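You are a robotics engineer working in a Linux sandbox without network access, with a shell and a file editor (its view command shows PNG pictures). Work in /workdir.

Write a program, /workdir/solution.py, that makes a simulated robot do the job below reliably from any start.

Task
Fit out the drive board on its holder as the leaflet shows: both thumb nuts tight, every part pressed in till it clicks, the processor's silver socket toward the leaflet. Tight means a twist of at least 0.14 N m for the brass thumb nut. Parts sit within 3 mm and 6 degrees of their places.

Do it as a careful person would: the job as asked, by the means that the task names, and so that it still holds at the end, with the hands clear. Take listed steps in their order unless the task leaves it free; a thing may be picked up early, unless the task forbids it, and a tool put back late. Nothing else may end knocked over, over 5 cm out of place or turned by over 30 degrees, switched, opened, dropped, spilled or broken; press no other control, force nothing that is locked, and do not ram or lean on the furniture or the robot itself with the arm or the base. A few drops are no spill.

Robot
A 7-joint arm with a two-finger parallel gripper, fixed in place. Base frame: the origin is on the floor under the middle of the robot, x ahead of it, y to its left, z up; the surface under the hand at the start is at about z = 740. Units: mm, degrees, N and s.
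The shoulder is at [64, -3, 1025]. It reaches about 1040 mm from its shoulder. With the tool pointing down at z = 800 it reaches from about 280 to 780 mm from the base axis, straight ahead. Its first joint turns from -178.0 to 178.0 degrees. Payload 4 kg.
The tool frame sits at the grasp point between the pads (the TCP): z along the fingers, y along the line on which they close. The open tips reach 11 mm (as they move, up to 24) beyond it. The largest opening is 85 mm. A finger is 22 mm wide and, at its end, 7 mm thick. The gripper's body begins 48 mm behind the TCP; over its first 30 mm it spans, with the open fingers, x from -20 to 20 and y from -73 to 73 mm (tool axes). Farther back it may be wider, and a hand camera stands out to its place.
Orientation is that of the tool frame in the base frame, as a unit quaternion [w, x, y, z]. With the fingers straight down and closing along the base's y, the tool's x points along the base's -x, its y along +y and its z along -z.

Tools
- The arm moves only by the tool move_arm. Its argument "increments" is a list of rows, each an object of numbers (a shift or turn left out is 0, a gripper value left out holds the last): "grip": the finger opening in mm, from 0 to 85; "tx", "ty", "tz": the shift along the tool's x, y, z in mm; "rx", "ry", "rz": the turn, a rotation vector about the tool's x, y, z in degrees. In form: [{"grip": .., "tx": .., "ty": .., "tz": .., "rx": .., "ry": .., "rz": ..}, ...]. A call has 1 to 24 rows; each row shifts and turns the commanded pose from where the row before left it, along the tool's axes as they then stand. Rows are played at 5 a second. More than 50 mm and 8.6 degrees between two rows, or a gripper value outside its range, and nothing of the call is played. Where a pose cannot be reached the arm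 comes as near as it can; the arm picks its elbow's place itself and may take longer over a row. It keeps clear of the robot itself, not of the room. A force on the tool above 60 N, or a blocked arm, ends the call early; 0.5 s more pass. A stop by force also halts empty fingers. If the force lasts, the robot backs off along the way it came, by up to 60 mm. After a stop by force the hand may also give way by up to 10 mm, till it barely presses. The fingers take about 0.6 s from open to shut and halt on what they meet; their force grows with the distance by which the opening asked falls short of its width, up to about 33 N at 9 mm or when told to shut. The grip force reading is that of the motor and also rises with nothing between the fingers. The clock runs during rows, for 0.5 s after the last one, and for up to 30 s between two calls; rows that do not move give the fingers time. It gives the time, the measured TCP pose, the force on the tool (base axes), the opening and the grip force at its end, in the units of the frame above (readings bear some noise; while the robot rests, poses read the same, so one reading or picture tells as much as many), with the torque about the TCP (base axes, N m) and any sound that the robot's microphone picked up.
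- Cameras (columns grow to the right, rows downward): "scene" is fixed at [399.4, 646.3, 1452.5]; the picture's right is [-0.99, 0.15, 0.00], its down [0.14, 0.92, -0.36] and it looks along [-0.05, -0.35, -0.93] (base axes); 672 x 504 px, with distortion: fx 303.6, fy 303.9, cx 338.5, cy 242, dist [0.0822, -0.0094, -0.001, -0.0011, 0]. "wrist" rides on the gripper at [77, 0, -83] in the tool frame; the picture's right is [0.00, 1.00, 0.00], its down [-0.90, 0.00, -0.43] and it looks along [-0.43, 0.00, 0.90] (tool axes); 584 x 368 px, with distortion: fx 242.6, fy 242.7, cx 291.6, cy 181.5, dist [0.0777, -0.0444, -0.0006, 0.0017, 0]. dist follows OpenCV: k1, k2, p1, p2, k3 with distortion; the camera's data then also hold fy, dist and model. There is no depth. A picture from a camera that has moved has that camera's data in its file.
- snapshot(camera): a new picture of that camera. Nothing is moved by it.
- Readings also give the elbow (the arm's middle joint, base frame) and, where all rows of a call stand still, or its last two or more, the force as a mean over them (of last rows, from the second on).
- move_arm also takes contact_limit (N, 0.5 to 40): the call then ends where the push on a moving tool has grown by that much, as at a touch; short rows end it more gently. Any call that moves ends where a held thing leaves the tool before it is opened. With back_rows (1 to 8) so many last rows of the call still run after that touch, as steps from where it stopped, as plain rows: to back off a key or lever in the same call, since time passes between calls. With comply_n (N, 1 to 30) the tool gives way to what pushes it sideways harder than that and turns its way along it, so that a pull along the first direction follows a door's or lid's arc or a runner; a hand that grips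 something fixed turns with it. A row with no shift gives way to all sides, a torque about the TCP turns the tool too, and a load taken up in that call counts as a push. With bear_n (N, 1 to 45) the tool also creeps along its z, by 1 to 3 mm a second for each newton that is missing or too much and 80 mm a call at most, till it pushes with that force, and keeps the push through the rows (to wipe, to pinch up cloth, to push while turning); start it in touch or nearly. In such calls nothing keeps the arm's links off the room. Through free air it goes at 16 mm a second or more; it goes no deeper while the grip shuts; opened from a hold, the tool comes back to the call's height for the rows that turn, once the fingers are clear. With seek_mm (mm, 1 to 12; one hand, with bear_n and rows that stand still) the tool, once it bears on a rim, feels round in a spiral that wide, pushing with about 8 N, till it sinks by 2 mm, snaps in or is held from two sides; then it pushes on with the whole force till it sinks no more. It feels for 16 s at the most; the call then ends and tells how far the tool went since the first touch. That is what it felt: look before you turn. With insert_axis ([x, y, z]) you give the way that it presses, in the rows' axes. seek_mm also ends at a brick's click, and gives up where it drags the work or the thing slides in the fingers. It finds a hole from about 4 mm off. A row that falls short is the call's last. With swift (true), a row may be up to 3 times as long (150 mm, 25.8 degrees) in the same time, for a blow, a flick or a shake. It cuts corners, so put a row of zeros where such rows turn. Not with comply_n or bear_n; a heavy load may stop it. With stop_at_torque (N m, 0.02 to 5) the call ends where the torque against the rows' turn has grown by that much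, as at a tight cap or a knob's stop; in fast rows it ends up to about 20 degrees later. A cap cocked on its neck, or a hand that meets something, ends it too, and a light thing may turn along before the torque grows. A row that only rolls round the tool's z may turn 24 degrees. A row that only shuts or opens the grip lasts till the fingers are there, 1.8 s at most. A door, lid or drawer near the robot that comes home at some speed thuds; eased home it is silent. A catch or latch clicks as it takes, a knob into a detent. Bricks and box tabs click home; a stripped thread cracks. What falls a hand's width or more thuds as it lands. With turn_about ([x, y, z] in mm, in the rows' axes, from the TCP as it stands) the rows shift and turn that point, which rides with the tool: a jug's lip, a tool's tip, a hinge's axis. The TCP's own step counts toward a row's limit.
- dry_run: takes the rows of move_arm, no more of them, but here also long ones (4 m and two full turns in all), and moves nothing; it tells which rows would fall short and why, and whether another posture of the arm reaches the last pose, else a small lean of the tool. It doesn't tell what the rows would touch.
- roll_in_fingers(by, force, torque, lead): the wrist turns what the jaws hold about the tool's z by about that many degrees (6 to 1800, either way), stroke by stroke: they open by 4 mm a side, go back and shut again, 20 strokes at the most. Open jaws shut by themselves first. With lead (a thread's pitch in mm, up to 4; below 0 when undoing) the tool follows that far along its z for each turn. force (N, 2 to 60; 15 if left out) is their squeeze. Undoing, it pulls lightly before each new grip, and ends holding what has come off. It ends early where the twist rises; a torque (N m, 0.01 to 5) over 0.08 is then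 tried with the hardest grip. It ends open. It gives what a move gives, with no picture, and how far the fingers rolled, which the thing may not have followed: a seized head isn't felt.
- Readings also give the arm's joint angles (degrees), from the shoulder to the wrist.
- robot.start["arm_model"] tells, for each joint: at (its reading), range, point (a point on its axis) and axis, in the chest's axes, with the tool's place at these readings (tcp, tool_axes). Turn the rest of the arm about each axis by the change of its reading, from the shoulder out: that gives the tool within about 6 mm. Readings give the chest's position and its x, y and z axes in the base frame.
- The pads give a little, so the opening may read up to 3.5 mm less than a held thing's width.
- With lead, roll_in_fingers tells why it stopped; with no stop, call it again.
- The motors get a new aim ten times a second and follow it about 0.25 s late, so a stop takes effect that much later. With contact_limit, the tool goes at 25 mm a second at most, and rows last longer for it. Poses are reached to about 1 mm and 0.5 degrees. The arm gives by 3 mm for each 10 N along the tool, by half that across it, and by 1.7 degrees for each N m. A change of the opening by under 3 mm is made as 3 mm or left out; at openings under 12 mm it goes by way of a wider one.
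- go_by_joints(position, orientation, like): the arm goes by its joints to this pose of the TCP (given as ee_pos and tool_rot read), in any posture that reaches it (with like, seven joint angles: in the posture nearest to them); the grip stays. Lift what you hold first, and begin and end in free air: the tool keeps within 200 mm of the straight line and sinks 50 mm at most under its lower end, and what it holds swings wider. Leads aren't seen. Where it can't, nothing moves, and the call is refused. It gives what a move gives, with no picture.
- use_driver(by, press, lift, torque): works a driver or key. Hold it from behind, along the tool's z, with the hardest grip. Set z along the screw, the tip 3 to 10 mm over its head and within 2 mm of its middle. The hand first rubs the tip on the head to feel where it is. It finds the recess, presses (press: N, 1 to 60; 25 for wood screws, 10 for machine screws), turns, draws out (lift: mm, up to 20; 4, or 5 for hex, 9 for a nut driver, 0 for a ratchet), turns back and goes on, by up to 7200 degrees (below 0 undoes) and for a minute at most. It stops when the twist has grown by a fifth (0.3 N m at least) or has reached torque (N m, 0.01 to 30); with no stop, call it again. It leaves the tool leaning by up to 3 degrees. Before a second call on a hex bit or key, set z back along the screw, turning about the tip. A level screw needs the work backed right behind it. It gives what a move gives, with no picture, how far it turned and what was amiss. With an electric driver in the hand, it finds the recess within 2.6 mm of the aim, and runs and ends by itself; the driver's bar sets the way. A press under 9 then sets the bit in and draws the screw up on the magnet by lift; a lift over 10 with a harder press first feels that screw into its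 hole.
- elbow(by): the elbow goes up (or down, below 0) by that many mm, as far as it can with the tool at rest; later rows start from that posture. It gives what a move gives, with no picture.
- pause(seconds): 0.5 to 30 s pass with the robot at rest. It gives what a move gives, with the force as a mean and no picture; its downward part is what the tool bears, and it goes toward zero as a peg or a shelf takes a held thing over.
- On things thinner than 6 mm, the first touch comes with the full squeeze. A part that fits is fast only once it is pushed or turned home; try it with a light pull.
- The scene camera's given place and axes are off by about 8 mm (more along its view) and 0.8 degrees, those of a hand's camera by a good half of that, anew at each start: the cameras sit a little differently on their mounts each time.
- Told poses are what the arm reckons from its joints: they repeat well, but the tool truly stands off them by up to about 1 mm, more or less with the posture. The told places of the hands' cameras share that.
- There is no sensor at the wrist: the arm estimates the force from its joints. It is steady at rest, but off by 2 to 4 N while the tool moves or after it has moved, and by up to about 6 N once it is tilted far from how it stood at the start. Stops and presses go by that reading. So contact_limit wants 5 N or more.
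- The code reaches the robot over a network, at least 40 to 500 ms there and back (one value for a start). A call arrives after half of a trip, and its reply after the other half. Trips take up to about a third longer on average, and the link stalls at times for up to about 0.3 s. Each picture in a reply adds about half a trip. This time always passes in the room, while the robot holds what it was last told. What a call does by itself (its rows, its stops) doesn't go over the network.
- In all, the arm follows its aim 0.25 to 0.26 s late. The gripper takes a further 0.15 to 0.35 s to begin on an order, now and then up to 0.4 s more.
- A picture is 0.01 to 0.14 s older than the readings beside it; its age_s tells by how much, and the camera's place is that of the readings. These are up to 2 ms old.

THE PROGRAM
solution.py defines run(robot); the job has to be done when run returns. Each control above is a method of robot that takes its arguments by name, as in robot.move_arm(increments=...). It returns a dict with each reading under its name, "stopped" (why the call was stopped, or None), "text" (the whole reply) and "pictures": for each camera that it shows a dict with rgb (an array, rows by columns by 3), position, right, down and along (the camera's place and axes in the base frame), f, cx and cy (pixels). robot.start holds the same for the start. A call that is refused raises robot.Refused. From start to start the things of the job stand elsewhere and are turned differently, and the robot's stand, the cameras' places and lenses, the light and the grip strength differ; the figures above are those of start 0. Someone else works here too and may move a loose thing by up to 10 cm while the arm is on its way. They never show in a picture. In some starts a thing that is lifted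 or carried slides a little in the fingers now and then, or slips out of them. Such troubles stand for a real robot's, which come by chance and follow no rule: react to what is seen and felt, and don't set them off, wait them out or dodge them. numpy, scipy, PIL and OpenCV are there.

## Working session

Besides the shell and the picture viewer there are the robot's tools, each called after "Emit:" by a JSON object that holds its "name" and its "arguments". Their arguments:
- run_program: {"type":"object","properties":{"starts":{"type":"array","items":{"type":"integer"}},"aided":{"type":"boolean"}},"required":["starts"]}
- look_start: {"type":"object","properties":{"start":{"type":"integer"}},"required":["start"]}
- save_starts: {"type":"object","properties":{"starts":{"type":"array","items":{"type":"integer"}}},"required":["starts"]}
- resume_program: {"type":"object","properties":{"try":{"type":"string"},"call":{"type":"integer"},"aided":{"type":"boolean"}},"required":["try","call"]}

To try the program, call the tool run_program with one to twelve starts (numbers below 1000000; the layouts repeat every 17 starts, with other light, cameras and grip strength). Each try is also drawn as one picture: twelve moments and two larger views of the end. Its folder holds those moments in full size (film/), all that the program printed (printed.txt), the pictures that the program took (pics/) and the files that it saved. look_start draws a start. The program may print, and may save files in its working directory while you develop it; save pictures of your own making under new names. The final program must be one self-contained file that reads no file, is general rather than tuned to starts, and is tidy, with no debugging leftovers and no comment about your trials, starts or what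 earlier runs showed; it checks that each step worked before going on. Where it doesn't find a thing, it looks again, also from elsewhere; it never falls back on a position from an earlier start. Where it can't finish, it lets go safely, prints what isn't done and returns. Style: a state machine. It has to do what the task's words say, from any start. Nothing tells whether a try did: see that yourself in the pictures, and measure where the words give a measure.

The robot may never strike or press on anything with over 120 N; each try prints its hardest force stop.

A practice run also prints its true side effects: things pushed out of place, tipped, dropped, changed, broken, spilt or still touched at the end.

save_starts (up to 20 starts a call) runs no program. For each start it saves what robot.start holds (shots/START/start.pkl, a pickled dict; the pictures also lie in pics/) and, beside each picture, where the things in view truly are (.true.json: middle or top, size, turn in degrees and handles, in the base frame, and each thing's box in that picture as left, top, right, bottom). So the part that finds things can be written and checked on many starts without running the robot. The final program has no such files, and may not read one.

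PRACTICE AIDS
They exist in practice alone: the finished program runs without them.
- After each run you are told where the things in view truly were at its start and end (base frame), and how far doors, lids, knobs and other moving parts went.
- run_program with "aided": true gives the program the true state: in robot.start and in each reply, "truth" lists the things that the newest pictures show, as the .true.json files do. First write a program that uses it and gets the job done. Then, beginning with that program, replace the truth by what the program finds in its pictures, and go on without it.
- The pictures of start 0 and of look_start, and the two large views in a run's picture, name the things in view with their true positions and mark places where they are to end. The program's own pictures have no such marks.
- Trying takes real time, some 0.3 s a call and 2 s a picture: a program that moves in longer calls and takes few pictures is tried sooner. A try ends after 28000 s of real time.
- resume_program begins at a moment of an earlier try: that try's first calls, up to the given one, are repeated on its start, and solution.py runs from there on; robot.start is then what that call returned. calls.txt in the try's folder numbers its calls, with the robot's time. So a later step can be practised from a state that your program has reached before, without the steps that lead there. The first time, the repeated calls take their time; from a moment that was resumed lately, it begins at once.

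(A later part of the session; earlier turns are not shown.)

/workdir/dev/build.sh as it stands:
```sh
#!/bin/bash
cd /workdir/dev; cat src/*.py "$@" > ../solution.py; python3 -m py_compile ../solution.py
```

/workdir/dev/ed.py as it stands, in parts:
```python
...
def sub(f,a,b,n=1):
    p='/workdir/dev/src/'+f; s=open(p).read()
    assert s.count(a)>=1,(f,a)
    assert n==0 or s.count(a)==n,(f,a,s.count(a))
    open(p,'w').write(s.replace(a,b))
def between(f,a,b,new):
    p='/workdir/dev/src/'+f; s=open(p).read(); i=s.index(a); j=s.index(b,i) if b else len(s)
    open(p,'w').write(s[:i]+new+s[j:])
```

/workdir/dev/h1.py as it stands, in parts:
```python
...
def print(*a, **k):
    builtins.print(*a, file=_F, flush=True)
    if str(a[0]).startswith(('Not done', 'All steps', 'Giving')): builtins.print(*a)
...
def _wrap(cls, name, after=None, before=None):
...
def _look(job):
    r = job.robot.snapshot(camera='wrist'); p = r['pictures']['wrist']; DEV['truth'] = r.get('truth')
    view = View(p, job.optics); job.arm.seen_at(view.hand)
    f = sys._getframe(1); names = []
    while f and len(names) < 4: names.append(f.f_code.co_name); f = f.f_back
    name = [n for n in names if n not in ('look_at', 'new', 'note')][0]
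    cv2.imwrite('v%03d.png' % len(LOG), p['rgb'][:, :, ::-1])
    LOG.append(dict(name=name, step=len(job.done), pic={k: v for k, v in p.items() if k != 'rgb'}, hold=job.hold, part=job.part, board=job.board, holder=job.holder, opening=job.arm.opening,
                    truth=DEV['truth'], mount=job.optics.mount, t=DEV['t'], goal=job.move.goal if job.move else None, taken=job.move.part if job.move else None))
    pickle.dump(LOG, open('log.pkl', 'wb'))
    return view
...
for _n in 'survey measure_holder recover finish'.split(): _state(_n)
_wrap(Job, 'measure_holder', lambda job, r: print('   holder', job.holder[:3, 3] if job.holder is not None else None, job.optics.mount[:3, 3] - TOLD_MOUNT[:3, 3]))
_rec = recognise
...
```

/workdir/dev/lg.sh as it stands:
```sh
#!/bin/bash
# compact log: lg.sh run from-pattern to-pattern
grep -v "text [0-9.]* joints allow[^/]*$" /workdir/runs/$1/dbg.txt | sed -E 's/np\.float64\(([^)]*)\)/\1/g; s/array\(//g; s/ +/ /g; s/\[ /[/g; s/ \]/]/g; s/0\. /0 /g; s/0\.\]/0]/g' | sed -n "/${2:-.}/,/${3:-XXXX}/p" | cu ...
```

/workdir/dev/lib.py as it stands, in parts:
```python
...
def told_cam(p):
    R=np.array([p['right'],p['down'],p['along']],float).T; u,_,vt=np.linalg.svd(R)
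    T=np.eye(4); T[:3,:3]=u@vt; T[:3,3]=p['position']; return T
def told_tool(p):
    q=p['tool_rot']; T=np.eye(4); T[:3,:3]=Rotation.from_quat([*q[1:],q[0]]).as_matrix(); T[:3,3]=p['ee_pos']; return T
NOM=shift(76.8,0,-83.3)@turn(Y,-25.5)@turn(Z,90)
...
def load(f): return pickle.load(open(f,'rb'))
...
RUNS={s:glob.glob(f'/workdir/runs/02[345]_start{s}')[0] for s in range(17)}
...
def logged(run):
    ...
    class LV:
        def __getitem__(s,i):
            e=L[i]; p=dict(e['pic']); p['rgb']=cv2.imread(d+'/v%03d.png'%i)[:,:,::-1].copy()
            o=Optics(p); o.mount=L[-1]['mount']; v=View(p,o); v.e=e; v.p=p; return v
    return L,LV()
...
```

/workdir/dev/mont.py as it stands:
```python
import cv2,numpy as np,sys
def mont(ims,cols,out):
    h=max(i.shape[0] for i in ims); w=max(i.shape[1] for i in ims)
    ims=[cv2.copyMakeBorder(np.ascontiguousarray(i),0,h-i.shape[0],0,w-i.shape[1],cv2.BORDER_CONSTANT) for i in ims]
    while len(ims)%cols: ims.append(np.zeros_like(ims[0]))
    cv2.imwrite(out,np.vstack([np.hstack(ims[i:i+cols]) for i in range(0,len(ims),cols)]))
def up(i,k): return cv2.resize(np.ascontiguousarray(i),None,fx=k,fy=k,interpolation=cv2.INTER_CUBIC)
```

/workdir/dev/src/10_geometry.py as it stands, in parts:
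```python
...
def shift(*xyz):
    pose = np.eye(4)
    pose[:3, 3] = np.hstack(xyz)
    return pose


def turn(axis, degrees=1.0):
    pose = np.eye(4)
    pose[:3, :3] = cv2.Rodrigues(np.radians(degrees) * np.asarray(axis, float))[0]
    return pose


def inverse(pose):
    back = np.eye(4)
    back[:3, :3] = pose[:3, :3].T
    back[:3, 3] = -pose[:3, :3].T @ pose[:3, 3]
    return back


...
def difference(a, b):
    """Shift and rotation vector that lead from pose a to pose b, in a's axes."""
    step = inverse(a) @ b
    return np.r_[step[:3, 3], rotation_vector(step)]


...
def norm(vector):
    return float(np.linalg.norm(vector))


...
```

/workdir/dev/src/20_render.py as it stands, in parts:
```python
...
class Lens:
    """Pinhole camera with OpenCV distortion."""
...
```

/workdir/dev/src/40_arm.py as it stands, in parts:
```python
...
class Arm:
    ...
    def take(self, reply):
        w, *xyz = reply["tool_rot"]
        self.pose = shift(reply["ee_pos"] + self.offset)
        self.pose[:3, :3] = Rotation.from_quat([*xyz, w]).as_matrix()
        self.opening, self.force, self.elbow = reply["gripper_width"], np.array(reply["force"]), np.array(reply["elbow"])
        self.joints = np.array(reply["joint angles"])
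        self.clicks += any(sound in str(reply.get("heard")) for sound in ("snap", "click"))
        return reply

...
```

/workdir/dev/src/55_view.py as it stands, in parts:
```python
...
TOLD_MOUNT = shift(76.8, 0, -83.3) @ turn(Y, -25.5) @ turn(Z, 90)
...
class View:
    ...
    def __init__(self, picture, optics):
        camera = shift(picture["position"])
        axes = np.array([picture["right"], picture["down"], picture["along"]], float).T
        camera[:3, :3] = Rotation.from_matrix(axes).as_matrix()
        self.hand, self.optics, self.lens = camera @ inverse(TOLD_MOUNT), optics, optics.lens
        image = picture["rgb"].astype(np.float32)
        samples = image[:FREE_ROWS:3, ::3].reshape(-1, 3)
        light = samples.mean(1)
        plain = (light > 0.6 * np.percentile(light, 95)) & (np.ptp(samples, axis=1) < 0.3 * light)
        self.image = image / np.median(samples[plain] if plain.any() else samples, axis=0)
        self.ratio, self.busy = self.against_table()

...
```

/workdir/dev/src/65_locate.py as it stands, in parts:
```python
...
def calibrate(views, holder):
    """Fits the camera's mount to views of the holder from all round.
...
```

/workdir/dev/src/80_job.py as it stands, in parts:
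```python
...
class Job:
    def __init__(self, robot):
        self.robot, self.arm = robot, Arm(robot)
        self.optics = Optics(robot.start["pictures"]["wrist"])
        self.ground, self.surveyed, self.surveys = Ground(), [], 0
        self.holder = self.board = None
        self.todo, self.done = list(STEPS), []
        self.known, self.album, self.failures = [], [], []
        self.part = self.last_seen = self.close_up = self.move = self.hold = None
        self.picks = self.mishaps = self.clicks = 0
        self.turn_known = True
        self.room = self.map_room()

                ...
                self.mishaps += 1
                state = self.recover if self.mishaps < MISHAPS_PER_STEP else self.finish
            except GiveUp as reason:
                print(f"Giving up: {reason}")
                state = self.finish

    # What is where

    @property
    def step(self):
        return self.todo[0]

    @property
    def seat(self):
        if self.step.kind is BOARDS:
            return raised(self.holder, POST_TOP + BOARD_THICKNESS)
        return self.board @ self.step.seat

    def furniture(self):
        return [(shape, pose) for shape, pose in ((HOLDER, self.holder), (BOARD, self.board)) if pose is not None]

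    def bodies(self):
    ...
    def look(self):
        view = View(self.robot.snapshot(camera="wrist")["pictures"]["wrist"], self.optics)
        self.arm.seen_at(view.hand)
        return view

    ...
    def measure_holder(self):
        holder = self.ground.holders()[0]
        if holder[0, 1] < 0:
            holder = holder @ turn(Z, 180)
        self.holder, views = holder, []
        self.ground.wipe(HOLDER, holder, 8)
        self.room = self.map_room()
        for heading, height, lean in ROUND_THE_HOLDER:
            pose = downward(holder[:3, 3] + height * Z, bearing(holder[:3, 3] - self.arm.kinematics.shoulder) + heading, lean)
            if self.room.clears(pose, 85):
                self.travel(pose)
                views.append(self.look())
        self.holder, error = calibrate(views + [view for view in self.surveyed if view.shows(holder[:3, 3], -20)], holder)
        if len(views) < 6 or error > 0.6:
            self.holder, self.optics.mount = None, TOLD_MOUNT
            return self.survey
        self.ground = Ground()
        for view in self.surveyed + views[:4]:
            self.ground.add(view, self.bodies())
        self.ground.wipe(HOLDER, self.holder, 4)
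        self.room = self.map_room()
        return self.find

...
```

```bash
cd /workdir/dev; cat > t39.py <<'E'
from lib import *
for f in sorted(glob.glob('/workdir/shots/*/start.pkl'),key=lambda f:int(f.split('/')[-2])):
    s=load(f); p=s['pictures']['wrist']
    m=inverse(told_tool(s))@told_cam(p)
    n=f.split('/')[-2]; g=glob.glob(f'/workdir/runs/049_start{n}/log.pkl')
    print(n,m[:3,3].round(1),difference(TOLD_MOUNT,m)[3:].round(2),round(p['f'],1),p['rgb'].shape[:2], (load(g[0])[-1]['mount'][:3,3]-TOLD_MOUNT[:3,3]).round(1) if g else '')
E
python3 t39.py
```

```text
0 [ 77.3   1.1 -83.4] [-0.06  0.06 -0.05] 242.6 (368, 584) 
1 [ 77.7   0.4 -83.3] [-0.15 -0.05  0.03] 242.6 (368, 584) 
2 [ 76.2  -0.8 -83.4] [-0.01 -0.08  0.05] 242.6 (368, 584) 
3 [ 76.1  -0.1 -83.1] [-0.   -0.02 -0.04] 242.6 (368, 584) 
4 [ 76.5  -0.6 -83.4] [ 0.   -0.06 -0.14] 242.6 (368, 584) 
5 [ 77.2  -0.9 -83.6] [0.07 0.06 0.06] 242.6 (368, 584) 
6 [ 77.9  -0.3 -83.4] [-0.   -0.06  0.05] 242.6 (368, 584) 
7 [ 77.9  -1.1 -82.6] [-0.05  0.08 -0.02] 242.6 (368, 584) 
8 [ 77.   -0.9 -83.4] [ 0.01  0.06 -0.  ] 242.6 (368, 584) 
9 [ 75.1   0.6 -81. ] [ 0.01 -0.01 -0.07] 242.6 (368, 584) 
10 [ 77.8   0.1 -83.1] [-0.09 -0.02  0.07] 242.6 (368, 584) 
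11 [ 77.1  -1.2 -83.4] [ 0.11  0.04 -0.17] 242.6 (368, 584) 
12 [ 76.1   0.6 -83.4] [ 0.01 -0.1   0.02] 242.6 (368, 584) 
13 [ 77.7  -0.9 -83.5] [ 0.04 -0.02 -0.03] 242.6 (368, 584) 
14 [ 76.6   0.7 -83.2] [-0.03  0.   -0.11] 242.6 (368, 584) 
15 [ 77.2   0.7 -83.7] [-0.06 -0.02  0.06] 242.6 (368, 584) 
16 [ 77.5  -0.8 -83.6] [ 0.08 -0.06  0.02] 242.6 (368, 584) 
17 [ 75.7  -0.5 -83.4] [-0.01  0.03 -0.07] 242.6 (368, 584) 
18 [ 76.   -0.1 -83.2] [ 0.11 -0.09  0.01] 242.6 (368, 584) 
34 [ 76.7   1.1 -83.2] [-0.06 -0.    0.04] 242.6 (368, 584) 
75 [ 77.4   1.2 -83.5] [-0.02  0.07  0.03] 242.6 (368, 584) [ 3.8 -0.2 -0.5]
76 [ 75.8  -0.1 -83.7] [ 0.02 -0.09 -0.13] 242.6 (368, 584) [-1.6  3.   8. ]
77 [ 76.5  -1.1 -83.4] [-0.01  0.03 -0.09] 242.6 (368, 584) [-4.5  3.4 -1.3]
78 [ 76.2  -0.5 -83.4] [ 0.05  0.02 -0.  ] 242.6 (368, 584) [-7.   2.8  1.2]
79 [ 77.7   0.8 -83.3] [ 0.1   0.05 -0.04] 242.6 (368, 584) [-7.2 -0.1  0.8]
80 [ 74.4   0.8 -79.8] [-0.04  0.02 -0.02] 242.6 (368, 584) [  9.6   1.9 -11.9]
81 [ 76.   -0.7 -83.4] [-0.01 -0.04 -0.03] 242.6 (368, 584) [ 0.8 -1.7 -4.4]
82 [ 76.2   0.3 -83.3] [-0.08  0.05 -0.  ] 242.6 (368, 584) [ 1.6 -2.1 -3.6]
83 [ 77.6  -0.8 -83.6] [ 0.06 -0.11 -0.  ] 242.6 (368, 584) [-4.4  2.3  7.5]
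84 [ 76.3  -0.6 -83.4] [ 0.02 -0.09  0.12] 242.6 (368, 584) [-0.4 -2.  -3.4]
85 [ 77.3   0.7 -83. ] [-0.02  0.03  0.05] 242.6 (368, 584) [-5.3  0.  -2.3]
86 [ 77.8   0.  -83.3] [-0.12  0.04 -0.07] 242.6 (368, 584) [-4.2  0.8  4.8]
1000 [ 76.2  -0.8 -83.1] [-0.07 -0.    0.06] 242.6 (368, 584) 
1001 [ 76.3  -0.7 -83.2] [ 0.08 -0.02  0.03] 242.6 (368, 584) 
```

```bash
cd /workdir/dev; cat > t40.py <<'E'
from lib import *
for s in range(17):
    P=[load(f) for f in sorted(glob.glob(f'{RUNS[s]}/[a-z]*[0-9].pkl'))]
    P=[p for p in P if isinstance(p,dict) and 'ee_pos' in p and 'position' in p]
    A=np.vstack([np.c_[told_tool(p)[:3,:3],np.eye(3)] for p in P]); y=np.concatenate([np.array(p['position'])-p['ee_pos'] for p in P])
    q=np.linalg.lstsq(A,y,rcond=None)[0]; r=(y-A@q).reshape(-1,3)
    print(s,len(P),q[:3].round(1),q[3:].round(1),r.std(0).round(2),abs(r).max(0).round(1))
E
python3 t40.py
```

```text
0 31 [ 76.8   0.  -83. ] [-0.1  1.1  0.3] [0.3  0.3  0.27] [1.  0.9 0.9]
1 33 [ 77.   -0.1 -83.2] [-0.9  0.4  0.2] [0.27 0.19 0.33] [0.8 0.4 1.1]
2 31 [ 76.7  -0.  -83. ] [ 0.7 -0.9  0.4] [0.31 0.2  0.26] [0.9 0.5 0.7]
3 33 [ 76.9  -0.  -83.2] [ 0.8 -0.3  0. ] [0.19 0.24 0.22] [0.4 0.6 0.6]
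4 33 [ 77.    0.1 -83. ] [ 0.4 -0.8  0.3] [0.28 0.3  0.36] [0.9 0.8 1.4]
5 33 [ 76.9   0.  -82.9] [-0.5 -0.8  0.5] [0.23 0.22 0.28] [0.5 0.5 0.8]
6 32 [ 76.8   0.  -82.8] [-0.9  0.   0.5] [0.38 0.23 0.32] [1.4 0.6 0.9]
7 29 [ 78.    0.  -82.5] [ 0.2 -0.9  0.2] [0.24 0.2  0.21] [0.6 0.5 0.6]
8 32 [ 76.8  -0.1 -83.2] [ 0.  -0.9  0.2] [0.24 0.23 0.28] [0.6 0.7 0.6]
9 32 [ 75.7   0.  -80.8] [0.8 0.6 0.4] [0.24 0.28 0.28] [0.5 0.6 0.9]
10 32 [ 76.8  -0.  -82.6] [-0.9 -0.1  0.8] [0.27 0.33 0.27] [0.6 0.8 0.7]
11 32 [ 76.8   0.1 -82.7] [-0.3 -1.2  0.9] [0.28 0.25 0.22] [0.7 0.5 0.5]
12 33 [ 76.9   0.  -82.9] [0.5 0.7 0.4] [0.22 0.28 0.23] [0.4 0.8 0.4]
13 31 [ 77.1   0.  -83.1] [-0.3 -1.   0.1] [0.19 0.23 0.17] [0.5 0.7 0.3]
14 31 [ 76.7   0.  -82.6] [0.5 0.8 0.7] [0.21 0.23 0.25] [0.4 0.6 0.6]
15 32 [ 76.8   0.  -83.2] [-0.6  0.7  0.1] [0.26 0.25 0.26] [0.6 0.8 0.6]
16 33 [ 76.8  -0.  -83.1] [-0.8 -0.9  0.4] [0.21 0.23 0.27] [0.5 0.5 0.6]
```

```bash
cd /workdir; cat > solution.py <<'E'
def run(robot):
    for i in range(4):
        r=robot.snapshot(camera='wrist')
        print([k for k in r] if i==0 else '', r.get('ee_pos'), r['pictures']['wrist']['position'])
    r=robot.elbow(by=200); print(r['t'],r['ee_pos'],r['joint angles'])
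    for i in range(3):
        r=robot.snapshot(camera='wrist')
        print(r.get('t'),r.get('ee_pos'), r['pictures']['wrist']['position'],r.get('joint angles'))
E
grep -n "TOLD_MOUNT\|\.hand\b" dev/src/*.py | cut -c1-170; grep -n -A32 "^def calibrate" dev/src/65_locate.py
```

```text
dev/src/40_arm.py:13:        self.hand = norm(model["tcp"] - points[5])
dev/src/40_arm.py:17:        return pose[:3, 3] - self.hand * pose[:3, 2] - self.shoulder
dev/src/40_arm.py:47:                @ shift(0, 0, self.fore) @ turn(Z, -twist) @ turn(Y, bend) @ turn(Z, 180 - roll) @ shift(0, 0, self.hand))
dev/src/55_view.py:5:TOLD_MOUNT = shift(76.8, 0, -83.3) @ turn(Y, -25.5) @ turn(Z, 90)
dev/src/55_view.py:12:        self.lens, self.mount, self.blur = Lens(picture), TOLD_MOUNT, 0.7
dev/src/55_view.py:22:        self.hand, self.optics, self.lens = camera @ inverse(TOLD_MOUNT), optics, optics.lens
dev/src/55_view.py:32:        return self.hand @ self.optics.mount
dev/src/65_locate.py:26:        optics.mount = shift(values[:3]) @ TOLD_MOUNT @ turn(values[3:6])
dev/src/65_locate.py:28:        return pose, [view.hand @ inverse(view.hand @ nudge(own)) @ pose for view, own in zip(views, values[10:].reshape(-1, 6))]
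dev/src/80_job.py:126:        self.arm.seen_at(view.hand)
dev/src/80_job.py:187:            self.holder, self.optics.mount = None, TOLD_MOUNT
dev/src/80_job.py:428:            pose, _ = locate_board(view, view.hand @ self.hold, np.r_[3 - 2.7 * across, 0.1 + 3 * across], searches=(8, 4, 2.5))
dev/src/80_job.py:429:            if not shows_board(view, pose) or norm(difference(view.hand @ self.hold, pose)[3:]) > 4:
dev/src/80_job.py:431:            self.hold = inverse(view.hand) @ pose
dev/src/80_job.py:584:            self.travel(earlier.hand)
16:def calibrate(views, holder):
17-    """Fits the camera's mount to views of the holder from all round.
18-
19-    Returns the holder's pose and the median error in pixels."""
20-    optics = views[0].optics
21-    scatter = np.r_[5, 5, 6, 0.6, 0.6, 0.6, 20, 20, 0.7, 5, np.tile([0.25, 0.25, 0.25, 0.05, 0.05, 0.05], len(views))]
22-
23-    def apply(unknowns):
24-        """Sets the mount; returns the holder's pose, and that pose as each view sees it."""
25-        values = unknowns * scatter
26-        optics.mount = shift(values[:3]) @ TOLD_MOUNT @ turn(values[3:6])
27-        pose = shift(values[6:9]) @ holder @ turn(Z, values[9])
28-        return pose, [view.hand @ inverse(view.hand @ nudge(own)) @ pose for view, own in zip(views, values[10:].reshape(-1, 6))]
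29-
30-    def errors(unknowns):
31-        return np.hstack([mark_errors(found, view.lens, inverse(view.camera) @ pose)
32-                          for view, pose, found in zip(views, apply(unknowns)[1], marks)])
33-
34-    unknowns = np.zeros(len(scatter))
35-    for search in (16, 8, 3, 2.5):
36-        marks = [holder_marks(view, pose, search, search < 5) for view, pose in zip(views, apply(unknowns)[1])]
37-        unknowns = robust_fit(errors, unknowns, search / 2)
38-    error = float(np.median(np.abs(errors(unknowns))))
39-    return apply(unknowns)[0], error
40-
41-
42-def robust_fit(errors, unknowns, tolerance, steps=3):
43-    """Least squares that discounts errors beyond the tolerance. The unknowns are expected within about 1 of zero."""
44-    for _ in range(steps):
45-        now = errors(unknowns)
46-        slopes = np.array([errors(unknowns + 0.01 * axis) - now for axis in np.eye(len(unknowns))]).T / 0.01
47-        step = np.zeros(len(unknowns))
48-        for _ in range(6):
```

Emit:
{"name": "resume_program", "arguments": {"try": "049_start80", "call": 253}}

```text
start 80: the program ran to its end; ended at 869 s after 8 calls; force stops 0; side effects: none; picture: runs/052_start80/film.png
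truly, at the start (base frame, mm): green drive board middle [535.0, 454.0, 754.0], turned -149.0 degrees; brass thumb nut middle [728.0, 368.0, 747.0], turned -94.0 degrees; brass thumb nut middle [494.0, 270.0, 747.0], turned -54.0 degrees; blue processor module middle [443.0, 186.0, 747.0], turned 54.0 degrees; red motor driver middle [661.0, 7.0, 747.0], turned 168.0 degrees; purple motor driver middle [510.0, 146.0, 747.0], turned 139.0 degrees; white motor driver middle [719.0, 274.0, 747.0], turned 155.0 degrees; orange relay middle [543.0, 10.0, 748.0], turned 15.0 degrees; round buzzer middle [724.0, 225.0, 749.0], turned 37.0 degrees; yellow fuse middle [784.0, 302.0, 742.0], turned 147.0 degrees; green terminal block middle [632.0, 68.0, 746.0], turned -98.0 degrees; green terminal block middle [705.0, 70.0, 746.0], turned 176.0 degrees; grey speed knob middle [460.0, -29.0, 748.0], turned -110.0 degrees
truly, at the end (base frame, mm): green drive board middle [619.0, 195.0, 772.0], turned -90.0 degrees; brass thumb nut middle [569.0, 271.0, 767.0], turned 57.0 degrees; brass thumb nut middle [671.0, 119.0, 767.0], turned 41.0 degrees; blue processor module middle [443.0, 186.0, 747.0], turned 54.0 degrees; red motor driver middle [661.0, 7.0, 747.0], turned 168.0 degrees; purple motor driver middle [510.0, 146.0, 747.0], turned 139.0 degrees; white motor driver middle [719.0, 274.0, 747.0], turned 155.0 degrees; round buzzer middle [724.0, 225.0, 749.0], turned 37.0 degrees; yellow fuse middle [784.0, 302.0, 742.0], turned 147.0 degrees; green terminal block middle [632.0, 68.0, 746.0], turned -98.0 degrees; green terminal block middle [705.0, 70.0, 746.0], turned 176.0 degrees; grey speed knob middle [460.0, -29.0, 748.0], turned -110.0 degrees; grey fuse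 stand middle [740.0, 120.0, 744.0], turned -90.0 degrees; servo controller middle [655.0, -155.0, 751.0], turned -90.0 degrees; arm battery middle [735.0, -165.0, 753.0], turned -90.0 degrees; board leaflet middle [925.0, 169.0, 873.0], turned -93.0 degrees
truly, parts that move: flat brown box lid flap turns from 90 (shut) to 0 (open) degrees: 0 at the start, 0 to 0 on the way, 0 at the end
['stopped', 'text', 'taken', 'pictures'] None [429.  196.1 887.7]
 None [429.  196.1 887.7]
 None [429.  196.1 887.6]
 None [429.  196.1 887.6]
867.2 [488.6, 151.7, 807.5] [8.4, 38.7, -16.3, 102.7, 15.5, 40.9, 110.4]
None None [428.6 197.  887.5] None
None None [428.6 197.  887.4] None
None None [428.6 196.9 887.3] None
```

```bash
cd /workdir/dev; python3 - <<'E'
from ed import *
between('55_view.py','TOLD_MOUNT = shift','        image = picture["rgb"]','''def camera_pose(picture):
    pose = shift(picture["position"])
    pose[:3, :3] = Rotation.from_matrix(np.array([picture["right"], picture["down"], picture["along"]], float).T).as_matrix()
    return pose


class Optics:
    """What is known of the wrist camera: its lens, its blur, and its place on the hand, as told and as it truly is."""

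    def __init__(self, picture, reading):
        self.lens, self.blur = Lens(picture), 0.7
        self.mount = self.told_mount = inverse(reading) @ camera_pose(picture)

    def gauge(self, views):
        """Fits the told place to views from all round. The tool's readings beside them are noisy and have a level bias."""
        rows = np.vstack([np.c_[view.reading[:3, :3], np.eye(3, 2)] for view in views])
        gaps = np.concatenate([view.told[:3, 3] - view.reading[:3, 3] for view in views])
        mount = shift(np.linalg.lstsq(rows, gaps, rcond=None)[0][:3])
        mount[:3, :3] = Rotation.from_matrix([view.reading[:3, :3].T @ view.told[:3, :3] for view in views]).mean().as_matrix()
        self.mount = self.told_mount = mount


class View:
    """A wrist picture, scaled so that the table is white, with the camera's told pose and the tool's reading."""

    def __init__(self, picture, reading, optics):
        self.told, self.reading, self.optics, self.lens = camera_pose(picture), reading, optics, optics.lens
''')
sub('55_view.py','''    @property
    def camera(self):''','''    @property
    def hand(self):
        return self.told @ inverse(self.optics.told_mount)

    @property
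    def camera(self):''')
sub('65_locate.py','@ TOLD_MOUNT @','@ optics.told_mount @')
sub('80_job.py','Optics(robot.start["pictures"]["wrist"])','Optics(robot.start["pictures"]["wrist"], self.arm.reading)')
sub('80_job.py','View(self.robot.snapshot(camera="wrist")["pictures"]["wrist"], self.optics)','View(self.robot.snapshot(camera="wrist")["pictures"]["wrist"], self.arm.reading, self.optics)')
sub('80_job.py','''        self.holder, error = calibrate(''','''        self.optics.gauge(self.surveyed + views)
        self.arm.samples = 0
        self.holder, error = calibrate(''')
sub('80_job.py','None, TOLD_MOUNT','None, self.optics.told_mount')
sub('40_arm.py','''        self.pose = shift(reply["ee_pos"] + self.offset)
        self.pose[:3, :3] = Rotation.from_quat([*xyz, w]).as_matrix()
''','''        self.reading = shift(reply["ee_pos"])
        self.reading[:3, :3] = Rotation.from_quat([*xyz, w]).as_matrix()
        self.pose = shift(self.offset) @ self.reading
''')
s=open('h1.py').read()
s=s.replace("View(p, job.optics)","View(p, job.arm.reading, job.optics)").replace("job.optics.mount[:3, 3] - TOLD_MOUNT[:3, 3]))","job.optics.mount[:3, 3] - job.optics.told_mount[:3, 3], job.optics.told_mount[:3, 3], difference(shift(76.8, 0, -83.3) @ turn(Y, -25.5) @ turn(Z, 90), job.optics.told_mount)[3:]))")
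s=s.replace("mount=job.optics.mount,","mount=job.optics.mount, told_mount=job.optics.told_mount, offset=job.arm.offset, reading=job.arm.reading,")
s+='''_wrap(Arm, 'grip', lambda arm, r, o: o == 0 and DEV.update(shut=arm.opening))
_wrap(Job, 'recover', before=lambda job: print('   opening', job.arm.opening, job.arm.pose[:3, 3]))
'''
open('h1.py','w').write(s)
s=open('lib.py').read()
s=s.replace("o=Optics(p); o.mount=L[-1]['mount']; v=View(p,o)","o=Optics(p,told_cam(p)@inverse(L[-1].get('told_mount',NOM))); o.mount=L[-1]['mount']; v=View(p,e.get('reading'),o)")
open('lib.py','w').write(s)
E
cat > t41.py <<'E'
from lib import *
for s in (0,7,9,10):
    P=[load(f) for f in sorted(glob.glob(f'{RUNS[s]}/[a-z]*[0-9].pkl'))]
    P=[p for p in P if isinstance(p,dict) and 'ee_pos' in p and 'position' in p]
    o=Optics(P[0],told_tool(P[0])); V=[View(p,told_tool(p),o) for p in P]
    a=o.told_mount; o.gauge(V); print(s,a[:3,3],o.told_mount[:3,3],difference(NOM,o.told_mount)[3:])
E
python3 t41.py; ls s1.pkl; python3 - <<'E'
import pickle,numpy as np
A,B=[pickle.load(open(f'/workdir/dev/s{i}.pkl','rb')) for i in (0,1)]
for a,b in zip(A,B):
    if a[4]!=b[4] and a[4] is not None and (abs(a[4]-b[4])>0.04 and min(a[4],b[4])<0.85): print(a[0][-2:],a[1],a[2],a[3],a[4:],b[4:])
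for R in (A,B):
    print('pos',np.histogram([r[4] or 9 for r in R if r[3]],[0,.5,.6,.7,.75,.8,.9,1,10])[0],'neg',np.histogram([r[4] or 9 for r in R if not r[3]],[0,.5,.6,.7,.75,.8,.9,1,10])[0],'err>3',sum(r[5]>3 for r in R if r[3] and r[5]))
E
```

```text
0 [ 76.64  -1.33 -83.24] [ 76.86   0.05 -83.26] [ 0.04 -0.01 -0.05]
7 [ 78.25   0.64 -82.35] [ 78.03   0.04 -82.72] [ 0.02 -0.04 -0.04]
9 [ 76.49  -0.47 -80.86] [ 75.72   0.04 -81.23] [ 0.03  0.03 -0.03]
10 [ 75.99  -0.14 -83.95] [ 76.85  -0.02 -83.32] [ 0.07 -0.03  0.04]
s1.pkl
51 104 processor False (0.48, None, None) (0.41, None, None)
52 78 processor False (0.65, None, None) (0.53, None, None)
52 257 fuse True (0.57, 2.6, 20) (0.46, 1.9, 3)
52 278 terminal block True (0.47, 5.6, 17) (0.42, 2.6, 3)
53 134 purple driver False (0.46, None, None) (0.32, None, None)
53 160 white driver True (0.55, 2.0, 1) (0.51, 2.0, 1)
53 239 terminal block False (0.52, None, None) (0.34, None, None)
54 239 terminal block True (0.68, 5.6, 21) (0.51, 3.3, 6)
56 205 relay False (0.87, None, None) (0.61, None, None)
57 59 processor False (0.56, None, None) (0.49, None, None)
58 262 knob True (0.4, 1.5, 5) (0.34, 1.2, 2)
59 80 processor True (0.56, 4.5, 2) (0.35, 2.1, 1)
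60 238 terminal block True (0.59, 2.1, 1) (0.47, 1.6, 1)
61 254 relay True (0.54, 2.7, 35) (0.43, 2.0, 6)
62 116 white driver False (0.61, None, None) (0.56, None, None)
66 77 processor True (0.79, 8.4, 2) (0.6, 2.8, 1)
67 153 processor False (0.87, None, None) (0.82, None, None)
pos [66 21 11  1  1  0  0  0] neg [ 19   7  10   0   1   4  24 132] err>3 16
pos [70 18 11  1  0  0  0  0] neg [ 23   6   8   0   1   3  24 132] err>3 13
```

```bash
cd /workdir/dev; for s in 75 76 77 78 79 82 84 85; do echo == $s; W=190 ./lg.sh 049_start$s | grep "POSTURE" | sed -E 's/\.[0-9]*//g' | cut -d' ' -f4- | awk '{k=substr($1,1,3)" "int($2/10)" "int($3/10); if(!(k in c)){o[++n]=k; l[k]=$0}; c[k]++} END{for(i=1;i<=n;i++) print c[o[i]], l[o[i]]}'; done; W=170 ./lg.sh 049_start77 | grep -B4 -A6 "did not close"
```

```text
== 75
2 [409 98 960] [85 -5 53 140 63 24 -86] [30 -2 0 139 56 20 -80]
5 [410 97 960] [77 -4 46 140 62 23 -84] [30 -2 0 139 57 21 -80]
== 76
1 [412 -161 992] [14 8 45 110 -9 54 10] [-25 8 0 109 -0 54 -0]
9 [453 98 875] [63 23 50 143 24 -13 -46] [25 18 0 142 132 19 -154]
== 77
11 [509 197 870] [66 30 40 126 34 -0 -69] [36 27 0 125 93 20 -124]
1 [509 197 869] [66 31 41 126 55 -1 -89] [36 27 0 125 95 20 -125]
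== 78
4 [468 146 969] [79 8 53 129 32 17 -56] [32 7 0 128 51 23 -76]
== 79
5 [458 244 873] [82 31 47 127 17 4 -62] [48 26 0 126 82 25 -124]
== 82
15 [457 194 864] [78 30 49 134 22 -4 -61] [42 24 0 133 102 23 -139]
== 84
2 [465 144 959] [82 10 57 130 32 14 -57] [33 8 0 129 57 23 -83]
2 [466 143 960] [74 8 47 130 37 16 -62] [32 7 0 129 55 22 -80]
== 85
6 [460 195 870] [79 30 51 133 43 -3 -82] [41 23 0 132 98 22 -135]
5 [459 195 870] [79 30 52 133 44 -4 -83] [41 24 0 133 100 22 -137]
1 [460 197 869] [78 30 49 133 28 -3 -67] [42 24 0 132 99 23 -136]
Interrupted: stopped in row 4: the held thing left the tool; the commanded pose is now the measured one
[162 v23] recover board
[227] plan board: FIT c2 w16 lean 0>-0 from [552.04 433.28] to [620.17 194.44]
 v37 refit ([0.2 , 0.06, 0.93, 0.26, -0.39, -0.1]), 'err [-0.15 -0.71 -0.16] yaw 162.0 tilt 0') flaw 0
Interrupted: the fingers did not close on the board
[247 v38] recover board
[262] plan board: FIT c1 w16 lean 0>-0 from [634.13 406.84] to [620.17 194.44]
 v40 refit ([-0.16, 0.35, 0.68, 0.24, -0.28, -0.02]), 'err [0.16 -0.57 -0.04] yaw 162.0 tilt 0') flaw 0
 gripped 15.5 45 [0 0.09 -0.18 0.16 -0 0]
 v41 align share 0.87 [0.13 -0.24 0.04 0.27 -0.04 0.02] 15.5 err [-0.15 -1. -0.26] yaw -90.0 tilt 0
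 insert 5 0 at [-0.8 -0.7 10] F [0.5 0.4 -1.1] w 15.5
```

Emit:
{"name": "save_starts", "arguments": {"starts": [100,101,102,103,104,105,106,107,108,109,110,111,112,113,114,115,116,117,118,119]}}

```text
shots/100: start.pkl, pics/000_scene.true.json, pics/000_wrist.true.json
shots/101: start.pkl, pics/000_scene.true.json, pics/000_wrist.true.json
shots/102: start.pkl, pics/000_scene.true.json, pics/000_wrist.true.json
shots/103: start.pkl, pics/000_scene.true.json, pics/000_wrist.true.json
shots/104: start.pkl, pics/000_scene.true.json, pics/000_wrist.true.json
shots/105: start.pkl, pics/000_scene.true.json, pics/000_wrist.true.json
shots/106: start.pkl, pics/000_scene.true.json, pics/000_wrist.true.json
shots/107: start.pkl, pics/000_scene.true.json, pics/000_wrist.true.json
shots/108: start.pkl, pics/000_scene.true.json, pics/000_wrist.true.json
shots/109: start.pkl, pics/000_scene.true.json, pics/000_wrist.true.json
shots/110: start.pkl, pics/000_scene.true.json, pics/000_wrist.true.json
shots/111: start.pkl, pics/000_scene.true.json, pics/000_wrist.true.json
shots/112: start.pkl, pics/000_scene.true.json, pics/000_wrist.true.json
shots/113: start.pkl, pics/000_scene.true.json, pics/000_wrist.true.json
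shots/114: start.pkl, pics/000_scene.true.json, pics/000_wrist.true.json
shots/115: start.pkl, pics/000_scene.true.json, pics/000_wrist.true.json
shots/116: start.pkl, pics/000_scene.true.json, pics/000_wrist.true.json
shots/117: start.pkl, pics/000_scene.true.json, pics/000_wrist.true.json
shots/118: start.pkl, pics/000_scene.true.json, pics/000_wrist.true.json
shots/119: start.pkl, pics/000_scene.true.json, pics/000_wrist.true.json
```

Emit:
{"name": "save_starts", "arguments": {"starts": [120,121,122,123,124,125,126,127,128,129,130,131,132,133,134,135,136,137,138,139]}}

```text
shots/120: start.pkl, pics/000_scene.true.json, pics/000_wrist.true.json
shots/121: start.pkl, pics/000_scene.true.json, pics/000_wrist.true.json
shots/122: start.pkl, pics/000_scene.true.json, pics/000_wrist.true.json
shots/123: start.pkl, pics/000_scene.true.json, pics/000_wrist.true.json
shots/124: start.pkl, pics/000_scene.true.json, pics/000_wrist.true.json
shots/125: start.pkl, pics/000_scene.true.json, pics/000_wrist.true.json
shots/126: start.pkl, pics/000_scene.true.json, pics/000_wrist.true.json
shots/127: start.pkl, pics/000_scene.true.json, pics/000_wrist.true.json
shots/128: start.pkl, pics/000_scene.true.json, pics/000_wrist.true.json
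shots/129: start.pkl, pics/000_scene.true.json, pics/000_wrist.true.json
shots/130: start.pkl, pics/000_scene.true.json, pics/000_wrist.true.json
shots/131: start.pkl, pics/000_scene.true.json, pics/000_wrist.true.json
shots/132: start.pkl, pics/000_scene.true.json, pics/000_wrist.true.json
shots/133: start.pkl, pics/000_scene.true.json, pics/000_wrist.true.json
shots/134: start.pkl, pics/000_scene.true.json, pics/000_wrist.true.json
shots/135: start.pkl, pics/000_scene.true.json, pics/000_wrist.true.json
shots/136: start.pkl, pics/000_scene.true.json, pics/000_wrist.true.json
shots/137: start.pkl, pics/000_scene.true.json, pics/000_wrist.true.json
shots/138: start.pkl, pics/000_scene.true.json, pics/000_wrist.true.json
shots/139: start.pkl, pics/000_scene.true.json, pics/000_wrist.true.json
```

Emit:
{"name": "save_starts", "arguments": {"starts": [140,141,142,143,144,145,146,147,148,149,150,151,152,153,154,155,156,157,158,159]}}

```text
shots/140: start.pkl, pics/000_scene.true.json, pics/000_wrist.true.json
shots/141: start.pkl, pics/000_scene.true.json, pics/000_wrist.true.json
shots/142: start.pkl, pics/000_scene.true.json, pics/000_wrist.true.json
shots/143: start.pkl, pics/000_scene.true.json, pics/000_wrist.true.json
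shots/144: start.pkl, pics/000_scene.true.json, pics/000_wrist.true.json
shots/145: start.pkl, pics/000_scene.true.json, pics/000_wrist.true.json
shots/146: start.pkl, pics/000_scene.true.json, pics/000_wrist.true.json
shots/147: start.pkl, pics/000_scene.true.json, pics/000_wrist.true.json
shots/148: start.pkl, pics/000_scene.true.json, pics/000_wrist.true.json
shots/149: start.pkl, pics/000_scene.true.json, pics/000_wrist.true.json
shots/150: start.pkl, pics/000_scene.true.json, pics/000_wrist.true.json
shots/151: start.pkl, pics/000_scene.true.json, pics/000_wrist.true.json
shots/152: start.pkl, pics/000_scene.true.json, pics/000_wrist.true.json
shots/153: start.pkl, pics/000_scene.true.json, pics/000_wrist.true.json
shots/154: start.pkl, pics/000_scene.true.json, pics/000_wrist.true.json
shots/155: start.pkl, pics/000_scene.true.json, pics/000_wrist.true.json
shots/156: start.pkl, pics/000_scene.true.json, pics/000_wrist.true.json
shots/157: start.pkl, pics/000_scene.true.json, pics/000_wrist.true.json
shots/158: start.pkl, pics/000_scene.true.json, pics/000_wrist.true.json
shots/159: start.pkl, pics/000_scene.true.json, pics/000_wrist.true.json
```

Emit:
{"name": "save_starts", "arguments": {"starts": [160,161,162,163,164,165,166,167,168,169,170,171,172,173,174,175,176,177,178,179]}}

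```text
shots/160: start.pkl, pics/000_scene.true.json, pics/000_wrist.true.json
shots/161: start.pkl, pics/000_scene.true.json, pics/000_wrist.true.json
shots/162: start.pkl, pics/000_scene.true.json, pics/000_wrist.true.json
shots/163: start.pkl, pics/000_scene.true.json, pics/000_wrist.true.json
shots/164: start.pkl, pics/000_scene.true.json, pics/000_wrist.true.json
shots/165: start.pkl, pics/000_scene.true.json, pics/000_wrist.true.json
shots/166: start.pkl, pics/000_scene.true.json, pics/000_wrist.true.json
shots/167: start.pkl, pics/000_scene.true.json, pics/000_wrist.true.json
shots/168: start.pkl, pics/000_scene.true.json, pics/000_wrist.true.json
shots/169: start.pkl, pics/000_scene.true.json, pics/000_wrist.true.json
shots/170: start.pkl, pics/000_scene.true.json, pics/000_wrist.true.json
shots/171: start.pkl, pics/000_scene.true.json, pics/000_wrist.true.json
shots/172: start.pkl, pics/000_scene.true.json, pics/000_wrist.true.json
shots/173: start.pkl, pics/000_scene.true.json, pics/000_wrist.true.json
shots/174: start.pkl, pics/000_scene.true.json, pics/000_wrist.true.json
shots/175: start.pkl, pics/000_scene.true.json, pics/000_wrist.true.json
shots/176: start.pkl, pics/000_scene.true.json, pics/000_wrist.true.json
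shots/177: start.pkl, pics/000_scene.true.json, pics/000_wrist.true.json
shots/178: start.pkl, pics/000_scene.true.json, pics/000_wrist.true.json
shots/179: start.pkl, pics/000_scene.true.json, pics/000_wrist.true.json
```

Emit:
{"name": "save_starts", "arguments": {"starts": [180,181,182,183,184,185,186,187,188,189,190,191,192,193,194,195,196,197,198,199]}}

```text
shots/180: start.pkl, pics/000_scene.true.json, pics/000_wrist.true.json
shots/181: start.pkl, pics/000_scene.true.json, pics/000_wrist.true.json
shots/182: start.pkl, pics/000_scene.true.json, pics/000_wrist.true.json
shots/183: start.pkl, pics/000_scene.true.json, pics/000_wrist.true.json
shots/184: start.pkl, pics/000_scene.true.json, pics/000_wrist.true.json
shots/185: start.pkl, pics/000_scene.true.json, pics/000_wrist.true.json
shots/186: start.pkl, pics/000_scene.true.json, pics/000_wrist.true.json
shots/187: start.pkl, pics/000_scene.true.json, pics/000_wrist.true.json
shots/188: start.pkl, pics/000_scene.true.json, pics/000_wrist.true.json
shots/189: start.pkl, pics/000_scene.true.json, pics/000_wrist.true.json
shots/190: start.pkl, pics/000_scene.true.json, pics/000_wrist.true.json
shots/191: start.pkl, pics/000_scene.true.json, pics/000_wrist.true.json
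shots/192: start.pkl, pics/000_scene.true.json, pics/000_wrist.true.json
shots/193: start.pkl, pics/000_scene.true.json, pics/000_wrist.true.json
shots/194: start.pkl, pics/000_scene.true.json, pics/000_wrist.true.json
shots/195: start.pkl, pics/000_scene.true.json, pics/000_wrist.true.json
shots/196: start.pkl, pics/000_scene.true.json, pics/000_wrist.true.json
shots/197: start.pkl, pics/000_scene.true.json, pics/000_wrist.true.json
shots/198: start.pkl, pics/000_scene.true.json, pics/000_wrist.true.json
shots/199: start.pkl, pics/000_scene.true.json, pics/000_wrist.true.json
```

```bash
cd /workdir/dev; cat > t42.py <<'E'
from lib import *
R={}
for f in sorted(glob.glob('/workdir/shots/*/start.pkl'),key=lambda f:int(f.split('/')[-2])):
    s=load(f); p=s['pictures']['wrist']; n=int(f.split('/')[-2])
    m=inverse(told_tool(s))@told_cam(p)
    im=p['rgb'].astype(np.float32); sm=im[:200:3,::3].reshape(-1,3); l=sm.mean(1)
    plain=(l>0.6*np.percentile(l,95))&(np.ptp(sm,axis=1)<0.3*l); med=np.median(sm[plain],0)
    g=im.mean(2); hp=g-cv2.GaussianBlur(g,(0,0),1.5)
    noise=np.median(abs(hp[:200]))/med.mean()*100
    # sharpness: steepest finger edge
    gx=abs(np.diff(g[230:360],axis=1)).max(1); sharp=np.median(gx)/med.mean()
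    R[n]=dict(dx=m[0,3]-76.8,dz=m[2,3]+83.3,rot=norm(difference(NOM,m)[3:]),light=med.mean(),rb=med[0]/med[2],g=2*med[1]/(med[0]+med[2]),noise=noise,sharp=sharp,clip=(im[:200].max(2)>=254).mean(),f=p['f'],cz=s['chest position'][2],cx=norm(s['chest position'][:2]),ez=s['ee_pos'][2])
old=[n for n in R if n<100 or n>=1000]
for k in R[0]:
    o=sorted(R,key=lambda n:R[n][k]); print(k,'old %.2f..%.2f'%(min(R[n][k] for n in old),max(R[n][k] for n in old)),'low',[(n,round(float(R[n][k]),2)) for n in o[:3]],'high',[(n,round(float(R[n][k]),2)) for n in o[-4:]])
E
python3 t42.py
```

```text
dx old -2.40..1.10 low [(103, -2.96), (80, -2.4), (9, -1.7)] high [(130, 1.5), (185, 1.5), (188, 1.5), (141, 3.36)]
dz old -0.35..3.50 low [(124, -0.5), (186, -0.5), (128, -0.4)] high [(141, 1.06), (9, 2.3), (80, 3.5), (103, 4.25)]
rot old 0.04..0.21 low [(173, 0.02), (159, 0.02), (144, 0.03)] high [(131, 0.19), (120, 0.19), (11, 0.21), (178, 0.21)]
light old 144.00..247.67 low [(108, 132.67), (194, 137.0), (137, 138.33)] high [(100, 229.0), (199, 230.33), (185, 239.0), (18, 247.67)]
rb old 0.91..1.12 low [(107, 0.89), (113, 0.91), (2, 0.91)] high [(140, 1.11), (5, 1.12), (169, 1.17), (119, 1.18)]
g old 0.99..1.04 low [(199, 0.98), (119, 0.98), (78, 0.99)] high [(127, 1.04), (84, 1.04), (136, 1.04), (180, 1.06)]
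noise old 0.25..1.05 low [(185, 0.2), (159, 0.22), (139, 0.23)] high [(154, 1.02), (86, 1.02), (1000, 1.05), (108, 1.19)]
sharp old 0.25..0.66 low [(3, 0.25), (122, 0.26), (126, 0.27)] high [(80, 0.62), (152, 0.63), (11, 0.66), (190, 0.67)]
clip old 0.00..0.27 low [(0, 0.0), (2, 0.0), (3, 0.0)] high [(128, 0.03), (100, 0.14), (18, 0.27), (185, 0.31)]
f old 242.60..242.60 low [(0, 242.6), (1, 242.6), (2, 242.6)] high [(198, 242.6), (199, 242.6), (1000, 242.6), (1001, 242.6)]
cz old 1024.60..1025.10 low [(137, 1024.5), (1, 1024.6), (81, 1024.6)] high [(174, 1025.0), (196, 1025.0), (197, 1025.0), (78, 1025.1)]
cx old 0.00..0.30 low [(1, 0.0), (4, 0.0), (7, 0.0)] high [(109, 0.3), (113, 0.3), (102, 0.32), (111, 0.36)]
ez old 985.60..1093.40 low [(83, 985.6), (152, 986.3), (117, 987.4)] high [(10, 1093.4), (170, 1095.1), (115, 1095.2), (130, 1095.5)]
```

```bash
cd /workdir/dev; ./build.sh h1.py
```

```text
(no output)
```

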